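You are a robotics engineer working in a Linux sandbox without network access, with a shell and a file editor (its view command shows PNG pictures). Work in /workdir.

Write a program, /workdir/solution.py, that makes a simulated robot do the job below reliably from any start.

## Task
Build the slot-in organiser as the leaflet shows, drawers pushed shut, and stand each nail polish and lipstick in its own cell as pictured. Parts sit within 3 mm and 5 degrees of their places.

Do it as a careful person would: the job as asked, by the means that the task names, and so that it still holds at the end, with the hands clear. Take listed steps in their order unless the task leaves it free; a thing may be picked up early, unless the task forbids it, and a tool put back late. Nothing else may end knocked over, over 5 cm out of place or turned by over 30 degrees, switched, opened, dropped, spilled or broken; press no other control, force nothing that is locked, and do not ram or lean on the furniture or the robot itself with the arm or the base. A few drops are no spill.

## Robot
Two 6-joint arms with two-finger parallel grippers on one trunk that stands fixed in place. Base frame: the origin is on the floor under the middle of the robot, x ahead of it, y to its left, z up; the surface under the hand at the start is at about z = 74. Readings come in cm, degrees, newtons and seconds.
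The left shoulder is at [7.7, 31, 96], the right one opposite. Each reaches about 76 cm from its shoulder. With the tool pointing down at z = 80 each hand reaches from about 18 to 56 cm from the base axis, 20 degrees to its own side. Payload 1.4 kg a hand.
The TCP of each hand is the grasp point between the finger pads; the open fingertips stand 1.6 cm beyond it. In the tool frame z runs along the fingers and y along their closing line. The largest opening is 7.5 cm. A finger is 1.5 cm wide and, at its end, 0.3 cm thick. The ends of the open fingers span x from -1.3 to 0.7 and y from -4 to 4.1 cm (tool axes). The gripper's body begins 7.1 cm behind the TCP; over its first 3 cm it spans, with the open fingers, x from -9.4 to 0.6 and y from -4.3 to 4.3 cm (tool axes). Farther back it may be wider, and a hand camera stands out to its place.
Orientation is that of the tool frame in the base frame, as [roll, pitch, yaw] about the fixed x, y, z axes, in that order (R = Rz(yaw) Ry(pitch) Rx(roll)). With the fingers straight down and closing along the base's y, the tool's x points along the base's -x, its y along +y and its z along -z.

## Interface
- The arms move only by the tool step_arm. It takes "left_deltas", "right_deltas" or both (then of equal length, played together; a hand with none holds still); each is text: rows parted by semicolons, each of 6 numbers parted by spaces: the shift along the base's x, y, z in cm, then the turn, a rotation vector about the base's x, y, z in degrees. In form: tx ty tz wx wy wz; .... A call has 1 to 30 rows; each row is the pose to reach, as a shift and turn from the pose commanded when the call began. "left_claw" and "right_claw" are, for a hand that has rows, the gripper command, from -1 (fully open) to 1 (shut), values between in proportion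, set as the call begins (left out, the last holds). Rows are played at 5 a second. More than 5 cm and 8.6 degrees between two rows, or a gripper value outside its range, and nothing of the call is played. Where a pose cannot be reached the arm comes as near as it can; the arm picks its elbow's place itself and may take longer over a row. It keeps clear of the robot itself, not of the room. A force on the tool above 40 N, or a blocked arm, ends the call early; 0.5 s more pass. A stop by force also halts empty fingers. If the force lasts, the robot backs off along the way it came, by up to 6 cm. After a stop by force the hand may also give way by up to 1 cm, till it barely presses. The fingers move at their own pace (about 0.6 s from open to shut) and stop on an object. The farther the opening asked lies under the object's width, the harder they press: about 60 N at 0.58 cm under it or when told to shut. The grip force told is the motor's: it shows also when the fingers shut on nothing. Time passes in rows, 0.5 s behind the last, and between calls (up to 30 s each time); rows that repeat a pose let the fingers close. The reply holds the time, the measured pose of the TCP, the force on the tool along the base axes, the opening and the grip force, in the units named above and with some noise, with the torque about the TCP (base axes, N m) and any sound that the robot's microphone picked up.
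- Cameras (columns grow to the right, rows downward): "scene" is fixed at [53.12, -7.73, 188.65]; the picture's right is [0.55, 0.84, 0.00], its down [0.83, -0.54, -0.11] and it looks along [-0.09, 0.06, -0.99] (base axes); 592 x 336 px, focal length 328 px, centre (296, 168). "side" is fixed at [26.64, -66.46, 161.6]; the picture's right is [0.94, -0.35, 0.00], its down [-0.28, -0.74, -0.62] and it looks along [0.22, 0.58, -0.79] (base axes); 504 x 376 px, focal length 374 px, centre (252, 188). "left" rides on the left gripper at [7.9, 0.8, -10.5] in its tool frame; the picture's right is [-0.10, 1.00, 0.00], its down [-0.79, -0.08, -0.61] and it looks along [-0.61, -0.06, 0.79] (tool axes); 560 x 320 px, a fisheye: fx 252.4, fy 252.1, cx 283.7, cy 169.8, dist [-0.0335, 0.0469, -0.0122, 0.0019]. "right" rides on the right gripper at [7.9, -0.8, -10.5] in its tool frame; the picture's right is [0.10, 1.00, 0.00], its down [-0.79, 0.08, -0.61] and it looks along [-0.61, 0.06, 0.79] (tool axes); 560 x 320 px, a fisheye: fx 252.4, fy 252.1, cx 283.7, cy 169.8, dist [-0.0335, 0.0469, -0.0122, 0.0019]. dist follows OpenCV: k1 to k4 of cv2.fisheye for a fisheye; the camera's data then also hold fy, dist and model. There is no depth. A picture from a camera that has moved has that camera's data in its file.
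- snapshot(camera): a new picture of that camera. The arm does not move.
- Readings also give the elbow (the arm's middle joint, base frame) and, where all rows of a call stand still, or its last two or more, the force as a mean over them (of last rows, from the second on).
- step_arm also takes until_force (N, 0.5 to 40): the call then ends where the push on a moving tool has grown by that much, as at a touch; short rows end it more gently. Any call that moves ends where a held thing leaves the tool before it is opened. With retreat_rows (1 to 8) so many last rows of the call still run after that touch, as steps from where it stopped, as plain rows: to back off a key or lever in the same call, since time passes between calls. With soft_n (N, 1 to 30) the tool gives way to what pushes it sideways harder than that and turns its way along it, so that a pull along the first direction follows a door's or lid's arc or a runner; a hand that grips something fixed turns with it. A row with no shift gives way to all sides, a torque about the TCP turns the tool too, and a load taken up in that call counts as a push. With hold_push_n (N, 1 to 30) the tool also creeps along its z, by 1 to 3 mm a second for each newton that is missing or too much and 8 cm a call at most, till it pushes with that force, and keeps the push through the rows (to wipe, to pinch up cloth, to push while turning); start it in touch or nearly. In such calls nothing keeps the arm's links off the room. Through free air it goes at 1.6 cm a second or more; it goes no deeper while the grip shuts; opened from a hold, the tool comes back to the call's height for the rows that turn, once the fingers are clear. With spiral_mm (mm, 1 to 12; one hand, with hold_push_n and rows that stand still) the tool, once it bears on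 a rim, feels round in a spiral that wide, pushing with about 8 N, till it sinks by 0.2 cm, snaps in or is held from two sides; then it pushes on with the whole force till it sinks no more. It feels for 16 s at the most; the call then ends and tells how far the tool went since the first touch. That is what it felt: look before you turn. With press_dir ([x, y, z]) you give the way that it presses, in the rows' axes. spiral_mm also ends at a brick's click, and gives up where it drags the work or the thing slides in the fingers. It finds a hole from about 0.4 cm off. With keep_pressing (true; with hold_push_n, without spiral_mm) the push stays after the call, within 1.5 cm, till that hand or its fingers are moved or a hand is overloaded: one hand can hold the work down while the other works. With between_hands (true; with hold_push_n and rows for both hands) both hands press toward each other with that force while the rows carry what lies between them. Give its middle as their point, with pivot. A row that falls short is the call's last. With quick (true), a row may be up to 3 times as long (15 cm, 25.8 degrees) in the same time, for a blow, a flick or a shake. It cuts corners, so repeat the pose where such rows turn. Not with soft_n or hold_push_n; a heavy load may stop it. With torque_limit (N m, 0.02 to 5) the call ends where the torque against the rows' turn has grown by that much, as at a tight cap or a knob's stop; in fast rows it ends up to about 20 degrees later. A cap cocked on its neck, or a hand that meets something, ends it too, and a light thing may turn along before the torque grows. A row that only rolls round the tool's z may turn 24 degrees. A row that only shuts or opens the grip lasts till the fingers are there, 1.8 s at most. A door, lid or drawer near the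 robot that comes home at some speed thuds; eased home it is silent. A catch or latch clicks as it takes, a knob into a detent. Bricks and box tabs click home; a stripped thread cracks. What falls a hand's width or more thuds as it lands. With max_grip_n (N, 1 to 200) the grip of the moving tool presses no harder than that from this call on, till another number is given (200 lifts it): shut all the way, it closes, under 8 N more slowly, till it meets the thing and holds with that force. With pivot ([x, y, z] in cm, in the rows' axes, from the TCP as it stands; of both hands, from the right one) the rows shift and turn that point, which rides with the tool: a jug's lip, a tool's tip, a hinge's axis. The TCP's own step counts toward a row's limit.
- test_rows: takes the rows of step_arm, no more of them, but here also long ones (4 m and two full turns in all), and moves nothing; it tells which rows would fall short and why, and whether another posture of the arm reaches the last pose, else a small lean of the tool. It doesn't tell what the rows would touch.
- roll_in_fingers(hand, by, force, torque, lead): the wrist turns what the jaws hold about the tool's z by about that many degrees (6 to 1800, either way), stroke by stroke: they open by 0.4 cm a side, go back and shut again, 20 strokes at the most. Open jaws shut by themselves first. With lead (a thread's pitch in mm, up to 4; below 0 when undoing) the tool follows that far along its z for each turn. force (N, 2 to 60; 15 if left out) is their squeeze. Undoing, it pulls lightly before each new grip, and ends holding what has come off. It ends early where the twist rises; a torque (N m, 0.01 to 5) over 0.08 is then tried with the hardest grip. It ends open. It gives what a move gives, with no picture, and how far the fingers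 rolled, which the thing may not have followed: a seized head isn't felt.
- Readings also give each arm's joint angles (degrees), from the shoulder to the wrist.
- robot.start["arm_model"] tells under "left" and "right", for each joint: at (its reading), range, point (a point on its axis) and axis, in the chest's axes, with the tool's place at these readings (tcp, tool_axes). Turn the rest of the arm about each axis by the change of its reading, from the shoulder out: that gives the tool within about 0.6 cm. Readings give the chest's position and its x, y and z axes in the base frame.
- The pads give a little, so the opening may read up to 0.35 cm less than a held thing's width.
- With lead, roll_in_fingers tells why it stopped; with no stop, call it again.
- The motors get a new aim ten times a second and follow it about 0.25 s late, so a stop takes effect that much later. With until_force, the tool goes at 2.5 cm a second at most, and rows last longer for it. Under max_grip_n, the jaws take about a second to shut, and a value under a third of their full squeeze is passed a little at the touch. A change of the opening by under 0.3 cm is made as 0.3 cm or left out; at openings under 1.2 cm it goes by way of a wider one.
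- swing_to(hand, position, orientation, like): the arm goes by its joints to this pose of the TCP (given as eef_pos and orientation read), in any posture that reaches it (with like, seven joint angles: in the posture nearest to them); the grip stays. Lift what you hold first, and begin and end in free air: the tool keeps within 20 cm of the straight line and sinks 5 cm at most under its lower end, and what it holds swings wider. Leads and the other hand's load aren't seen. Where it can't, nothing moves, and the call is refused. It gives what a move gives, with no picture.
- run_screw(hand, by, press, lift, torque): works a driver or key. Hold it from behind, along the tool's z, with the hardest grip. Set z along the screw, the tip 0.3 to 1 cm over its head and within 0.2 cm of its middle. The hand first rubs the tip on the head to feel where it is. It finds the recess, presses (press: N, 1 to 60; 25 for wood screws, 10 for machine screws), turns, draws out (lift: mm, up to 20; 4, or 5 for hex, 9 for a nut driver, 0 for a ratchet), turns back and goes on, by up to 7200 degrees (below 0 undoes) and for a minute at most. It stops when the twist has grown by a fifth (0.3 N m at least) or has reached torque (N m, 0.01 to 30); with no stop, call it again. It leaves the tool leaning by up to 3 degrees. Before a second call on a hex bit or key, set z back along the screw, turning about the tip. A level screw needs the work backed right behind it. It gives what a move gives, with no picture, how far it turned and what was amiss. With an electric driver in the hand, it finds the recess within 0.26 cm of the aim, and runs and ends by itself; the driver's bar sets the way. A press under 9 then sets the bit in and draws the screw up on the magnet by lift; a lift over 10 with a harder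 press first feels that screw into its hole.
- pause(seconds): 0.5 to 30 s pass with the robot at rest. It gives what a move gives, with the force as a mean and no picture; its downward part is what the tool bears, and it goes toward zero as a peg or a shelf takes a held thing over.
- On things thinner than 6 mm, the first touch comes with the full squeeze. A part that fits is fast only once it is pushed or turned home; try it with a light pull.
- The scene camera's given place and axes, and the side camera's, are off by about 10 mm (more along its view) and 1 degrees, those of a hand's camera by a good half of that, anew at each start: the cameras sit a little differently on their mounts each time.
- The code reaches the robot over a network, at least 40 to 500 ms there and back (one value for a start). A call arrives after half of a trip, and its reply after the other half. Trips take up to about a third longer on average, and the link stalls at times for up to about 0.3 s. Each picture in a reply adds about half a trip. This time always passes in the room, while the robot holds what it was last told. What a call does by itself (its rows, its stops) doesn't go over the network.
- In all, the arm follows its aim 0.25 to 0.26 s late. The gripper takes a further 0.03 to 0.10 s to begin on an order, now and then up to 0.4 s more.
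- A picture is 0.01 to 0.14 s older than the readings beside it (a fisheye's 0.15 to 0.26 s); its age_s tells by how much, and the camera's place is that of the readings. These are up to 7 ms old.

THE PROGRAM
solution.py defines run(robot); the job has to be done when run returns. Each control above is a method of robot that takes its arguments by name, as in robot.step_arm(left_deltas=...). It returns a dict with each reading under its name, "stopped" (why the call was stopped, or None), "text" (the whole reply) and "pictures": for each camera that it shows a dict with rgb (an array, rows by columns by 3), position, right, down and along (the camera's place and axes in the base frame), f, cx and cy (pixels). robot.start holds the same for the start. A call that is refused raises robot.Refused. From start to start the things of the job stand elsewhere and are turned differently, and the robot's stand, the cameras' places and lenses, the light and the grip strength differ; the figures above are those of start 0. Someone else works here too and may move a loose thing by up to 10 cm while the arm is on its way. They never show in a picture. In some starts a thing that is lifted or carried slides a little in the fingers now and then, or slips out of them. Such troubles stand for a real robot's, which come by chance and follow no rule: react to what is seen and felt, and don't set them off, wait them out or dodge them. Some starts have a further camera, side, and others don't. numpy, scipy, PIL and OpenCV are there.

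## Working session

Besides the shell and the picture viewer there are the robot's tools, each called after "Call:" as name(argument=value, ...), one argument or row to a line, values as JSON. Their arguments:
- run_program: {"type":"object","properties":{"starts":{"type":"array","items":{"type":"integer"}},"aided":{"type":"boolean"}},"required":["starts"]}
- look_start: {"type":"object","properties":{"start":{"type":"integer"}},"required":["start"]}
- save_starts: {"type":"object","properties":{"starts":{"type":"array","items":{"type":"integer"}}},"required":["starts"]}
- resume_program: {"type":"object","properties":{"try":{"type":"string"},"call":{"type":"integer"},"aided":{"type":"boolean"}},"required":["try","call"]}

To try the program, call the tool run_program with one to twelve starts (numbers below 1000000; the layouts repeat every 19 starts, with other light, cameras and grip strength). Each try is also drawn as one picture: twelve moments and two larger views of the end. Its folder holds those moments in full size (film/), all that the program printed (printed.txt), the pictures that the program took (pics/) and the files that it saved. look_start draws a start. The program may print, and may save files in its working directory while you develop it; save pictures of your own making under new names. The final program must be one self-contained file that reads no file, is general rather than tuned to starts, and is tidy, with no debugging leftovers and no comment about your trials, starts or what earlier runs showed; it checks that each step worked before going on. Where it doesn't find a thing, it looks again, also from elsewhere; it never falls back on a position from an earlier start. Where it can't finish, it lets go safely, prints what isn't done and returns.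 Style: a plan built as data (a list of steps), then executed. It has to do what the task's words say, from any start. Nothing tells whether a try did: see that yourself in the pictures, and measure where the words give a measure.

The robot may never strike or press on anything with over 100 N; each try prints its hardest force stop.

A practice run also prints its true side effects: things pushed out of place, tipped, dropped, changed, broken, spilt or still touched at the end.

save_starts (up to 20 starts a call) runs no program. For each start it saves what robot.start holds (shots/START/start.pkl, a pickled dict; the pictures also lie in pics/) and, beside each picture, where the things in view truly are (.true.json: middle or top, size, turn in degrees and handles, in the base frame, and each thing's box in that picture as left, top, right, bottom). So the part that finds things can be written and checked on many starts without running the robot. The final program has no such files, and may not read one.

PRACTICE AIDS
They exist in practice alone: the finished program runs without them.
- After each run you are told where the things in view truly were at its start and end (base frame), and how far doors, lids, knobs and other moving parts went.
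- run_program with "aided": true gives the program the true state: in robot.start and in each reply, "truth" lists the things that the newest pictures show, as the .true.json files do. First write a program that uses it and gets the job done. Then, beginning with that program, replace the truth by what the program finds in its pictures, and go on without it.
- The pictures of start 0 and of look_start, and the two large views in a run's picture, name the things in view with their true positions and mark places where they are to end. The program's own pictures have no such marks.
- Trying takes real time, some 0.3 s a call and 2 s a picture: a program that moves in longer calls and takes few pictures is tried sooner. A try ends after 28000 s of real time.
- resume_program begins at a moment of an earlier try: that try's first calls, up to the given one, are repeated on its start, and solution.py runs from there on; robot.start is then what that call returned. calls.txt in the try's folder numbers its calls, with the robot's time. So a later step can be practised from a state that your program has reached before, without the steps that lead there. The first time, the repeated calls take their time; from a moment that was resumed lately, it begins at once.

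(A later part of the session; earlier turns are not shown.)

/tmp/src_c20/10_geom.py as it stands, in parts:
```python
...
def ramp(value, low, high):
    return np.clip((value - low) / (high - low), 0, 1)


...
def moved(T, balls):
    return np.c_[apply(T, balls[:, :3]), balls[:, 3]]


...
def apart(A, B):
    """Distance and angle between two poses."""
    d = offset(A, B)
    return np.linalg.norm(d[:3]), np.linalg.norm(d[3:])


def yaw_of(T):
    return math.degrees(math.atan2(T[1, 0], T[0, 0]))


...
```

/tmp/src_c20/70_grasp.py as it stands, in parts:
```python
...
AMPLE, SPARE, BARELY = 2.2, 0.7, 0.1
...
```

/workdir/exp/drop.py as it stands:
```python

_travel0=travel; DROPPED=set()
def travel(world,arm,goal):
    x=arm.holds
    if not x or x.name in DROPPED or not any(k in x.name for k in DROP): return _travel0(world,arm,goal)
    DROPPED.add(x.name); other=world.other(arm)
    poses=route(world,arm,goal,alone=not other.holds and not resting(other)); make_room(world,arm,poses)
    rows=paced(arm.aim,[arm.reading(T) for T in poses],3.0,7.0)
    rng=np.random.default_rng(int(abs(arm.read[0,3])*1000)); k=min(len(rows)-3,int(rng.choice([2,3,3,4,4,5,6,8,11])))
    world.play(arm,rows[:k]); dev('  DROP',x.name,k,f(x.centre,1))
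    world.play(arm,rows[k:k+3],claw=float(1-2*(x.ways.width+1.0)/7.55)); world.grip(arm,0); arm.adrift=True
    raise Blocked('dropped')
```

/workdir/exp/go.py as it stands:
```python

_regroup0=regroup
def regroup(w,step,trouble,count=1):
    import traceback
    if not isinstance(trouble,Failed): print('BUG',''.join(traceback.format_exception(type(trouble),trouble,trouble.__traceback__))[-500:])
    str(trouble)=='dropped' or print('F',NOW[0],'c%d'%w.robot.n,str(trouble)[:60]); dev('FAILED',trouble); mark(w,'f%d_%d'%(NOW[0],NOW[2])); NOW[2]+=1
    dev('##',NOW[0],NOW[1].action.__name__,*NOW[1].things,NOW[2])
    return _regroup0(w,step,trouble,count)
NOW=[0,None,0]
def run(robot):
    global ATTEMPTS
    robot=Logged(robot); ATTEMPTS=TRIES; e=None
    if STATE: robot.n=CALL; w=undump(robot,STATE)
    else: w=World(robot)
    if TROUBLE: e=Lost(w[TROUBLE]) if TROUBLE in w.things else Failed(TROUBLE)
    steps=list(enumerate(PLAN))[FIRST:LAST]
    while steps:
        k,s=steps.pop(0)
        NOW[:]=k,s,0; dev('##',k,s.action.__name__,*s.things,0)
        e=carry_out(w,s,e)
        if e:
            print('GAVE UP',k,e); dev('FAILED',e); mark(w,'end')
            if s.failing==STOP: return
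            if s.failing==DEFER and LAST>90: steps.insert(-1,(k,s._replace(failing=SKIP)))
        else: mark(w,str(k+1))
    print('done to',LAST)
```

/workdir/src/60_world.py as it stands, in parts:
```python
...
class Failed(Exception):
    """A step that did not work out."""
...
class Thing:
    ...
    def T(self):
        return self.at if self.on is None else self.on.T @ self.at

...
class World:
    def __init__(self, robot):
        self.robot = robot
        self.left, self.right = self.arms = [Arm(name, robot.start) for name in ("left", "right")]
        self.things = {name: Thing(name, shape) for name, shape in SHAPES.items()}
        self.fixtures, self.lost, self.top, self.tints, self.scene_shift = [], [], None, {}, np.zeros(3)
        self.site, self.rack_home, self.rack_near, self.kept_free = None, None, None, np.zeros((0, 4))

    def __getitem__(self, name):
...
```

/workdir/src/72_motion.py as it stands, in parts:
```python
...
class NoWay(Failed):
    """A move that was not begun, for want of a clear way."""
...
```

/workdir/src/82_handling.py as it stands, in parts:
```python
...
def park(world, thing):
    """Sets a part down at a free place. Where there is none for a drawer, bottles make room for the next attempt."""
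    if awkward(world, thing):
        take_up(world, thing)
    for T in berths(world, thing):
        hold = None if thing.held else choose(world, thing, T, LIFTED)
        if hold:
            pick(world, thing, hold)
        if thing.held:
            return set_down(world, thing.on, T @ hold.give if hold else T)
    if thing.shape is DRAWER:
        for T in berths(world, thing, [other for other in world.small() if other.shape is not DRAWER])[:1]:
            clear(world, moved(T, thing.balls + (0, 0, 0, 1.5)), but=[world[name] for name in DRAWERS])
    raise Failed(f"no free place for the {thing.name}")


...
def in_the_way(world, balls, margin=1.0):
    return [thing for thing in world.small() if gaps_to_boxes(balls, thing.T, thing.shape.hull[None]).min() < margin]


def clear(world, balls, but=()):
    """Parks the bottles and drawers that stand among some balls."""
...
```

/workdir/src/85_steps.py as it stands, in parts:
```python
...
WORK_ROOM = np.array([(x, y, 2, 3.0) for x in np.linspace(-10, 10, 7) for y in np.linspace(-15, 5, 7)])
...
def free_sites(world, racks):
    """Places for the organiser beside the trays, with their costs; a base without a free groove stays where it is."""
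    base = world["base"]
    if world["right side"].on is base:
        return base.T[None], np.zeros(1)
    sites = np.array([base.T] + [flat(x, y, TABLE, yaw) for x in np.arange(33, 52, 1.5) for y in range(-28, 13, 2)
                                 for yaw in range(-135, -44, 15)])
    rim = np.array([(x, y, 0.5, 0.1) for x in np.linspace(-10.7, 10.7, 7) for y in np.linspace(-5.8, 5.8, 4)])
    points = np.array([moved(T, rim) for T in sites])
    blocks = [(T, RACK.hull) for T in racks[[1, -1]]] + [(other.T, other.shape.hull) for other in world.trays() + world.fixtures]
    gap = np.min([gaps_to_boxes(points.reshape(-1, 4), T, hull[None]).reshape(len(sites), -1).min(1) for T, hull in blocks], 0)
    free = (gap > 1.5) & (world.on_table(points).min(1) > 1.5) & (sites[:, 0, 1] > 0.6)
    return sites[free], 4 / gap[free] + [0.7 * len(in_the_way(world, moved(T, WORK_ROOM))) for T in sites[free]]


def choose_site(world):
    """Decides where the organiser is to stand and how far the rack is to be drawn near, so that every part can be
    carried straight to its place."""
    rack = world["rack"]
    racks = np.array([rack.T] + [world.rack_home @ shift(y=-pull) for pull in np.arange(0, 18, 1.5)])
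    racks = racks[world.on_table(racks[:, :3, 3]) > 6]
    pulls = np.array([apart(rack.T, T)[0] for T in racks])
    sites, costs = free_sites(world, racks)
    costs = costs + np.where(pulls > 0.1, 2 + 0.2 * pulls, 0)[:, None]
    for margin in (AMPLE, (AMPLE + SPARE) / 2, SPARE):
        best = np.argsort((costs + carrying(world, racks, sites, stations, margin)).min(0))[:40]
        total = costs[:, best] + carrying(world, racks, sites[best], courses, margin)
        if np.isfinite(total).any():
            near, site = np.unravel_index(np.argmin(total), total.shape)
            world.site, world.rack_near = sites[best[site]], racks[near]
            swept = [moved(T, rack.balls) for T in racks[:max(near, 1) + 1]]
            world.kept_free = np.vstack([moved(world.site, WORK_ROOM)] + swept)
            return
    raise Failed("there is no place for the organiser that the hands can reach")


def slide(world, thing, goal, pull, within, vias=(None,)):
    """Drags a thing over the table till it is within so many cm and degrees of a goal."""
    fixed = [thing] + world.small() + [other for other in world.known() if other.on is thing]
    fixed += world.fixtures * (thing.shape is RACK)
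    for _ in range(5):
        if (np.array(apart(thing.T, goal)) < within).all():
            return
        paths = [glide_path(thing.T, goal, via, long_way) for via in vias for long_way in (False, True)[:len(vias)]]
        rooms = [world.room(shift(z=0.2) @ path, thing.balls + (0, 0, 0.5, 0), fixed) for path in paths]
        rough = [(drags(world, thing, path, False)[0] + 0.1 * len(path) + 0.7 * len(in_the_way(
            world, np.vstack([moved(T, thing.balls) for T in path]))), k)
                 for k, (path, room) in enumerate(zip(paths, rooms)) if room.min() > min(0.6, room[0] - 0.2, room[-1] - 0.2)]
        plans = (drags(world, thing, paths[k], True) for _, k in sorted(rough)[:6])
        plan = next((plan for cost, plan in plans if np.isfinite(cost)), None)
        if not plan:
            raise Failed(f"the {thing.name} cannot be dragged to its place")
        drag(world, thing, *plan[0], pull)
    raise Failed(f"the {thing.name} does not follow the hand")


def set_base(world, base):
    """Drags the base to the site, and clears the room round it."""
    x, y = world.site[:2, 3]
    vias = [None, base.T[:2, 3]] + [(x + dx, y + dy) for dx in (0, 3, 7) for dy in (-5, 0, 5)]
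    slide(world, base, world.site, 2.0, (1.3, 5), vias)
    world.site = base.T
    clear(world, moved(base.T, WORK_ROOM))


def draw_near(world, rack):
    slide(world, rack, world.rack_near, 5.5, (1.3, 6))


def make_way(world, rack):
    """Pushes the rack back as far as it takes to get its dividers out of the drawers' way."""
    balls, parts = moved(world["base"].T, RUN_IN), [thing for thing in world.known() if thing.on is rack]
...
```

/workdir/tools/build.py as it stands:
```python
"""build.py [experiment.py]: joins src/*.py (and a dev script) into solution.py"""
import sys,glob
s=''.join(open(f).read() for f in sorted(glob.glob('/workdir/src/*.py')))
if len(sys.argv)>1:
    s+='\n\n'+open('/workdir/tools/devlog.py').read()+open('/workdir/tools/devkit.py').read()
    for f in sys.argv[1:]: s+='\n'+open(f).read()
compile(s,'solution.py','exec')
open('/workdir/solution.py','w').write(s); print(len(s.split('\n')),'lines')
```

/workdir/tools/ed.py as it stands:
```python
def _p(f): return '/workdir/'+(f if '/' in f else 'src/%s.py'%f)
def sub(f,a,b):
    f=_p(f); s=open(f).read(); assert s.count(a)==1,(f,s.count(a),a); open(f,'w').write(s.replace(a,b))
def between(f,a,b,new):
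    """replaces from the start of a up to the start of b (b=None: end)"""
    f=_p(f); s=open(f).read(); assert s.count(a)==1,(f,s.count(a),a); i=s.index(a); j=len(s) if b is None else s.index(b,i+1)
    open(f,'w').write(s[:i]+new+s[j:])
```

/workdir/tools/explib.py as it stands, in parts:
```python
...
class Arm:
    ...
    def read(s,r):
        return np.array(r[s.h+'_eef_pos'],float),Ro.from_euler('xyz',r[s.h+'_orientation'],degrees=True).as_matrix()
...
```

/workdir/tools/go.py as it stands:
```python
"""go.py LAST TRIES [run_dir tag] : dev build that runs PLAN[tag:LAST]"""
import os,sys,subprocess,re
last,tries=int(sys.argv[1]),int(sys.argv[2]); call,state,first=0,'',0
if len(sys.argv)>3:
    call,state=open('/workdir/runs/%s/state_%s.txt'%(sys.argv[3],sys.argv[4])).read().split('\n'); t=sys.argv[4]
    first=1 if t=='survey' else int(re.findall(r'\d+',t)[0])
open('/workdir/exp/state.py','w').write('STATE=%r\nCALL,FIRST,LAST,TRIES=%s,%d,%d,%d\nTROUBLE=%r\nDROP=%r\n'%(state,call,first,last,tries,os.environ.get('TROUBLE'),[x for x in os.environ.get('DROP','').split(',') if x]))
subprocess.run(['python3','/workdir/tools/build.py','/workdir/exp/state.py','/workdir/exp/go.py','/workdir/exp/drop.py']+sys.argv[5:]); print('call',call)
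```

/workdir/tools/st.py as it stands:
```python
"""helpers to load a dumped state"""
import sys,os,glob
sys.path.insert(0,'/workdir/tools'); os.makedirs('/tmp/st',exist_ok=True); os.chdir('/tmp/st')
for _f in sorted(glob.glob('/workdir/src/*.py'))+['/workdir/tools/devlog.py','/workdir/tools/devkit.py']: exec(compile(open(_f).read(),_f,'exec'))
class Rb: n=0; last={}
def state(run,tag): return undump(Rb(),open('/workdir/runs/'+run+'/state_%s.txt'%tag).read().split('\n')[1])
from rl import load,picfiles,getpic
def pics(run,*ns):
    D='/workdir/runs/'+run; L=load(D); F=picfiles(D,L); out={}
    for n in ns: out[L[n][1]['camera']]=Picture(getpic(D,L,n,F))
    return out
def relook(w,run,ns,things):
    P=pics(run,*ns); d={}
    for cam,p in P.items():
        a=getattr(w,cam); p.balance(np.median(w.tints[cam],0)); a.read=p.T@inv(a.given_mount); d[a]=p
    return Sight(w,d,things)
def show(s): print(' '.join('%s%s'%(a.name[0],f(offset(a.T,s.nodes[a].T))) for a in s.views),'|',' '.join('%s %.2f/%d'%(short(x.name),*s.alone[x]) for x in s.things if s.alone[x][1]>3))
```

```bash
cd /workdir; cat > /tmp/e.py <<'E'
exec(open('/workdir/tools/ed.py').read())
sub('85_steps','raise Failed(f"the {thing.name} cannot be dragged to its place")','raise NoWay(f"the {thing.name} cannot be dragged to its place")')
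sub('82_handling','raise Failed(f"no free place for the {thing.name}")','raise NoWay(f"no free place for the {thing.name}")')
between('85_steps','def set_base(','def draw_near(','''def set_base(world, base):
    """Drags the base to the site, and clears the room round it. If there is no way to, another site is chosen."""
    x, y = world.site[:2, 3]
    vias = [None, base.T[:2, 3]] + [(x + dx, y + dy) for dx in (0, 3, 7) for dy in (-5, 0, 5)]
    try:
        slide(world, base, world.site, 2.0, (1.3, 5), vias)
        world.site = base.T
        clear(world, moved(base.T, WORK_ROOM))
    except NoWay:
        base.shunned.append(world.site)
        choose_site(world)
        raise


''')
sub('85_steps','''    return sites[free], 4 / gap[free] + [0.7 * len(in_the_way(world, moved(T, WORK_ROOM))) for T in sites[free]]
''','''    costs = 4 / gap[free] + [0.7 * len(in_the_way(world, moved(T, WORK_ROOM))) for T in sites[free]]
    return sites[free], costs + sum(3 * ramp(np.linalg.norm(sites[free] - T, axis=(1, 2)), 7, 0) for T in base.shunned)
''')
E
python3 /tmp/e.py; sed -n 37,52p src/60_world.py; grep -n "def dump" -A32 tools/devkit.py; cat /tmp/mockall | cut -c1-260
```

```text
class Thing:
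    """A part: loose in the room, or riding at a pose on a hand or on another part. One that is upset may lie in any way."""

    def __init__(self, name, shape):
        self.name, self.shape = name, shape
        self.on, self.at, self.spread = None, None, np.zeros(6)
        self.pivot, self.ways, self.upset = np.eye(4), GRASPS.get(shape), False
        self.attempts, self.losses, self.missed, self.unchecked = 0, 0, [], None
        low, high = shape.hull
        self.middle = (low + high) / 2
        self.weight = DENSITY.get(shape.material, 0.8) * np.prod(np.diff(shape.boxes, axis=1), -1).sum() / 100
        self.balls = np.vstack([self._filled(b) for b in ([shape.hull] if isinstance(shape, Solid) else shape.boxes)])

    @staticmethod
    def _filled(b):
        radius = min(0.75, (b[1] - b[0]).min() / 2)
59:def dump(w):
60-    nm=lambda x:x and x.name
61-    d=dict(things={x.name:{k:(nm(v) if k=='on' else v) for k,v in x.__dict__.items() if k not in('shape','balls','weight','middle','ways')}|{'wi':([GRASPS.get(x.shape)]+RESCUES.get(x.shape,[])).index(x.ways)} for x in w.things.values()},
62-       arms={a.name:{k:(nm(v) if k=='holds' else v) for k,v in a.__dict__.items() if k!='lens'} for a in w.arms},
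63-       fx=[(x.shape.boxes,x.at) for x in w.fixtures],rest={k:v for k,v in w.__dict__.items() if k not in('robot','left','right','arms','things','fixtures','lost')},lost=[x.name for x in w.lost])
64-    return _b64.b64encode(_zlib.compress(_pickle.dumps(d))).decode()
65-WALL=66.
66-def undump(robot,s):
67-    d=_pickle.loads(_zlib.decompress(_b64.b64decode(s))); w=World.__new__(World); w.robot=robot; w.__dict__.update(d['rest'])
68-    w.things={n:Thing(n,sh) for n,sh in SHAPES.items()}; w.left,w.right=w.arms=[Arm.__new__(Arm),Arm.__new__(Arm)]
69-    by={**w.things,'left':w.left,'right':w.right,None:None}
70-    for n,v in d['things'].items():
71-        x=w.things[n]; x.__dict__.update(v,on=by[v['on']]); x.ways=([GRASPS.get(x.shape)]+RESCUES.get(x.shape,[]))[v.get('wi',0)]
72-    for n,v in d['arms'].items(): by[n].__dict__.update(v,holds=by[v['holds']]); by[n].__dict__.setdefault('wall',WALL if n=='left' else WALL-160)
73-    for a in w.arms:
74-        if 'error' in a.__dict__: a.looks,a.errors,a.adrift=a.seen_at[None],a.__dict__.pop('error')[None],False
75-    w.lost=[w.things[n] for n in d.get('lost',[])]
76-    w.fixtures=[]
77-    for h,T in d['fx']: w.fixtures.append(Thing('fixture',Solid('white',list(np.reshape(h,(-1,2,3))),spacing=9))); w.fixtures[-1].put(None,T,np.zeros(6))
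78-    return w
79-def mark(w,tag):
80-    open('state_%s.txt'%tag,'w').write('%d\n%s'%(w.robot.n,dump(w))); dev('== %s call %d cpu %.0f'%(tag,w.robot.n,_time.process_time()))
81-
82-_misfit0=misfit
83-def misfit(thing,T):
84-    r=_misfit0(thing,T); dev('   misfit %.2f'%r,f(offset(T,thing.T))); return r
85-_learn0=Arm.learn
86-def _learn(self,true,cov):
87-    far=apart(self.seen_at,self.read); e=self.error(self.read); _learn0(self,true,cov)
88-    print(self.name[0],*np.r_[far,self.solve(self.read)[0],self.errors[-1],self.errors[-1]-e].round(2),file=_errs,flush=True)
89-Arm.learn=_learn; _errs=open('errs.txt','w')
90-_take0,_ho0,_draw0,_exam0,_seize0=take_up,hand_over,draw_out,examine,seize
91-def told(x,w):
0 calls 297 pics 199 t 975 cpu 32 1:site(40,0|-90) pull 7.5 | 3:l:redlip l:rac
1 calls 300 pics 197 t 1008 cpu 33 1:site(40,-8|-105) pull 0.0 | 2:l:purlip r:bas r:yelpol
2 calls 309 pics 203 t 1016 cpu 30 1:site(44,2|-90) pull 12.0 | 3:l:redlip l:oralip l:rac
3 calls 280 pics 189 t 950 cpu 30 1:site(40,-6|-105) pull 0.0
4 calls 310 pics 203 t 1036 cpu 33 1:site(42,0|-90) pull 13.5 | 2:r:secdra r:bas | 3:l:oralip l:rac
5 calls 305 pics 202 t 1022 cpu 34 1:site(40,0|-90) pull 7.5 | 2:r:bas r:bas | 9:r:firdra r:firdra
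6 calls 333 pics 214 t 1091 cpu 40 1:site(42,0|-90) pull 13.5 | 2:r:secdra r:bas l:pinlip r:bas r:oralip | 3:l:redlip l:rac
7 calls 312 pics 203 t 1049 cpu 28 1:site(48,-12|-135) pull 15.0 | 2:r:yelpol r:bas | 3:r:oralip l:rac
8 calls 290 pics 193 t 959 cpu 30 1:site(39,-6|-105) pull 0.0 | 2:r:bas r:oralip
9 calls 317 pics 207 t 1049 cpu 33 1:site(40,4|-90) pull 7.5 | 2:l:secdra r:bas | 3:l:pinlip l:purlip l:rac
10 calls 307 pics 203 t 1025 cpu 31 1:site(42,4|-90) pull 12.0 | 7:r:firdra r:secdra r:dec
11 calls 339 pics 215 t 1107 cpu 37 1:site(40,-16|-135) pull 15.0 | 2:r:firdra r:bas r:pinlip r:purlip | 3:r:oralip l:rac | 9:r:firdra r:firdra
12 calls 318 pics 207 t 1053 cpu 34 1:site(44,2|-90) pull 13.5 | 2:r:secdra r:bas | 3:l:pinlip l:rac | 17:l:purlip l:rac
13 calls 349 pics 219 t 1156 cpu 36 1:site(48,-12|-135) pull 15.0 | 2:r:yelpol r:blupol r:bas r:pinlip r:purlip | 3:l:oralip l:rac | 7:r:secdra r:dec
14 calls 318 pics 207 t 1045 cpu 35 1:site(39,-4|-90) pull 9.0 | 3:l:redlip l:pinlip l:rac | 9:r:firdra r:firdra
15 calls 341 pics 215 t 1144 cpu 38 1:site(40,-16|-135) pull 15.0 | 2:r:secdra r:bas r:pinlip | 3:l:purlip r:oralip l:rac | 9:r:firdra r:firdra
16 calls 327 pics 211 t 1068 cpu 36 1:site(40,-4|-90) pull 7.5 | 2:r:yelpol l:purlip r:bas | 3:l:redlip r:oralip l:rac
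17 calls 309 pics 203 t 1025 cpu 33 1:site(40,2|-90) pull 7.5 | 2:l:yelpol r:bas | 3:l:oralip l:rac
18 calls 316 pics 206 t 1057 cpu 38 1:site(42,-2|-90) pull 15.0 | 2:r:bas r:bas | 3:l:redlip l:oralip l:rac
```

```bash
cd /workdir; cat > /tmp/e.py <<'E'
exec(open('/workdir/tools/ed.py').read())
sub('85_steps','base.shunned.append','world.shunned.append')
sub('85_steps','for T in base.shunned','for T in world.shunned')
sub('60_world','''        self.site, self.rack_home, self.rack_near, self.kept_free = None, None, None, np.zeros((0, 4))
''','''        self.site, self.shunned, self.rack_home, self.rack_near, self.kept_free = None, [], None, None, np.zeros((0, 4))
''')
sub('tools/devkit.py',"w.robot=robot; w.__dict__.update(d['rest'])","w.robot=robot; w.shunned=[]; w.__dict__.update(d['rest'])")
E
python3 /tmp/e.py; cat > /tmp/a.py <<'E'
exec(open('/workdir/tools/st.py').read())
w=state('050_start125','1')
for i in range(5):
    choose_site(w); print(w.site[:2,3],yaw_of(w.site),apart(w.rack_near,w.rack_home)[0]); w.shunned.append(w.site)
E
python3 /tmp/a.py; python3 tools/go.py 99 9
```

```text
[ 42. -16.] -135.0 15.000000000000014
[ 40.5 -16. ] -135.0 15.000000000000014
[ 42. -16.] -135.0 15.000000000000014
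[ 40.5 -16. ] -135.0 15.000000000000014
[ 42. -16.] -135.0 15.000000000000014
3560 lines
call 0
```

```bash
cd /workdir; cat > /tmp/e.py <<'E'
exec(open('/workdir/tools/ed.py').read())
sub('85_steps','for margin in (AMPLE, (AMPLE + SPARE) / 2, SPARE):','for margin in (AMPLE, (AMPLE + SPARE) / 2, SPARE)[min(2, len(world.shunned) // 2):]:')
E
python3 /tmp/e.py; sed -i 's/range(5)/range(7)/' /tmp/a.py; python3 /tmp/a.py; python3 tools/go.py 99 9
```

```text
[ 42. -16.] -135.0 15.000000000000014
[ 40.5 -16. ] -135.0 15.000000000000014
[ 42. -16.] -135.0 15.000000000000014
[ 40.5 -16. ] -135.0 15.000000000000014
[ 45. -16.] -135.0 15.000000000000014
[ 39. -18.] -135.0 15.000000000000014
[ 45. -16.] -135.0 15.000000000000014
3560 lines
call 0
```

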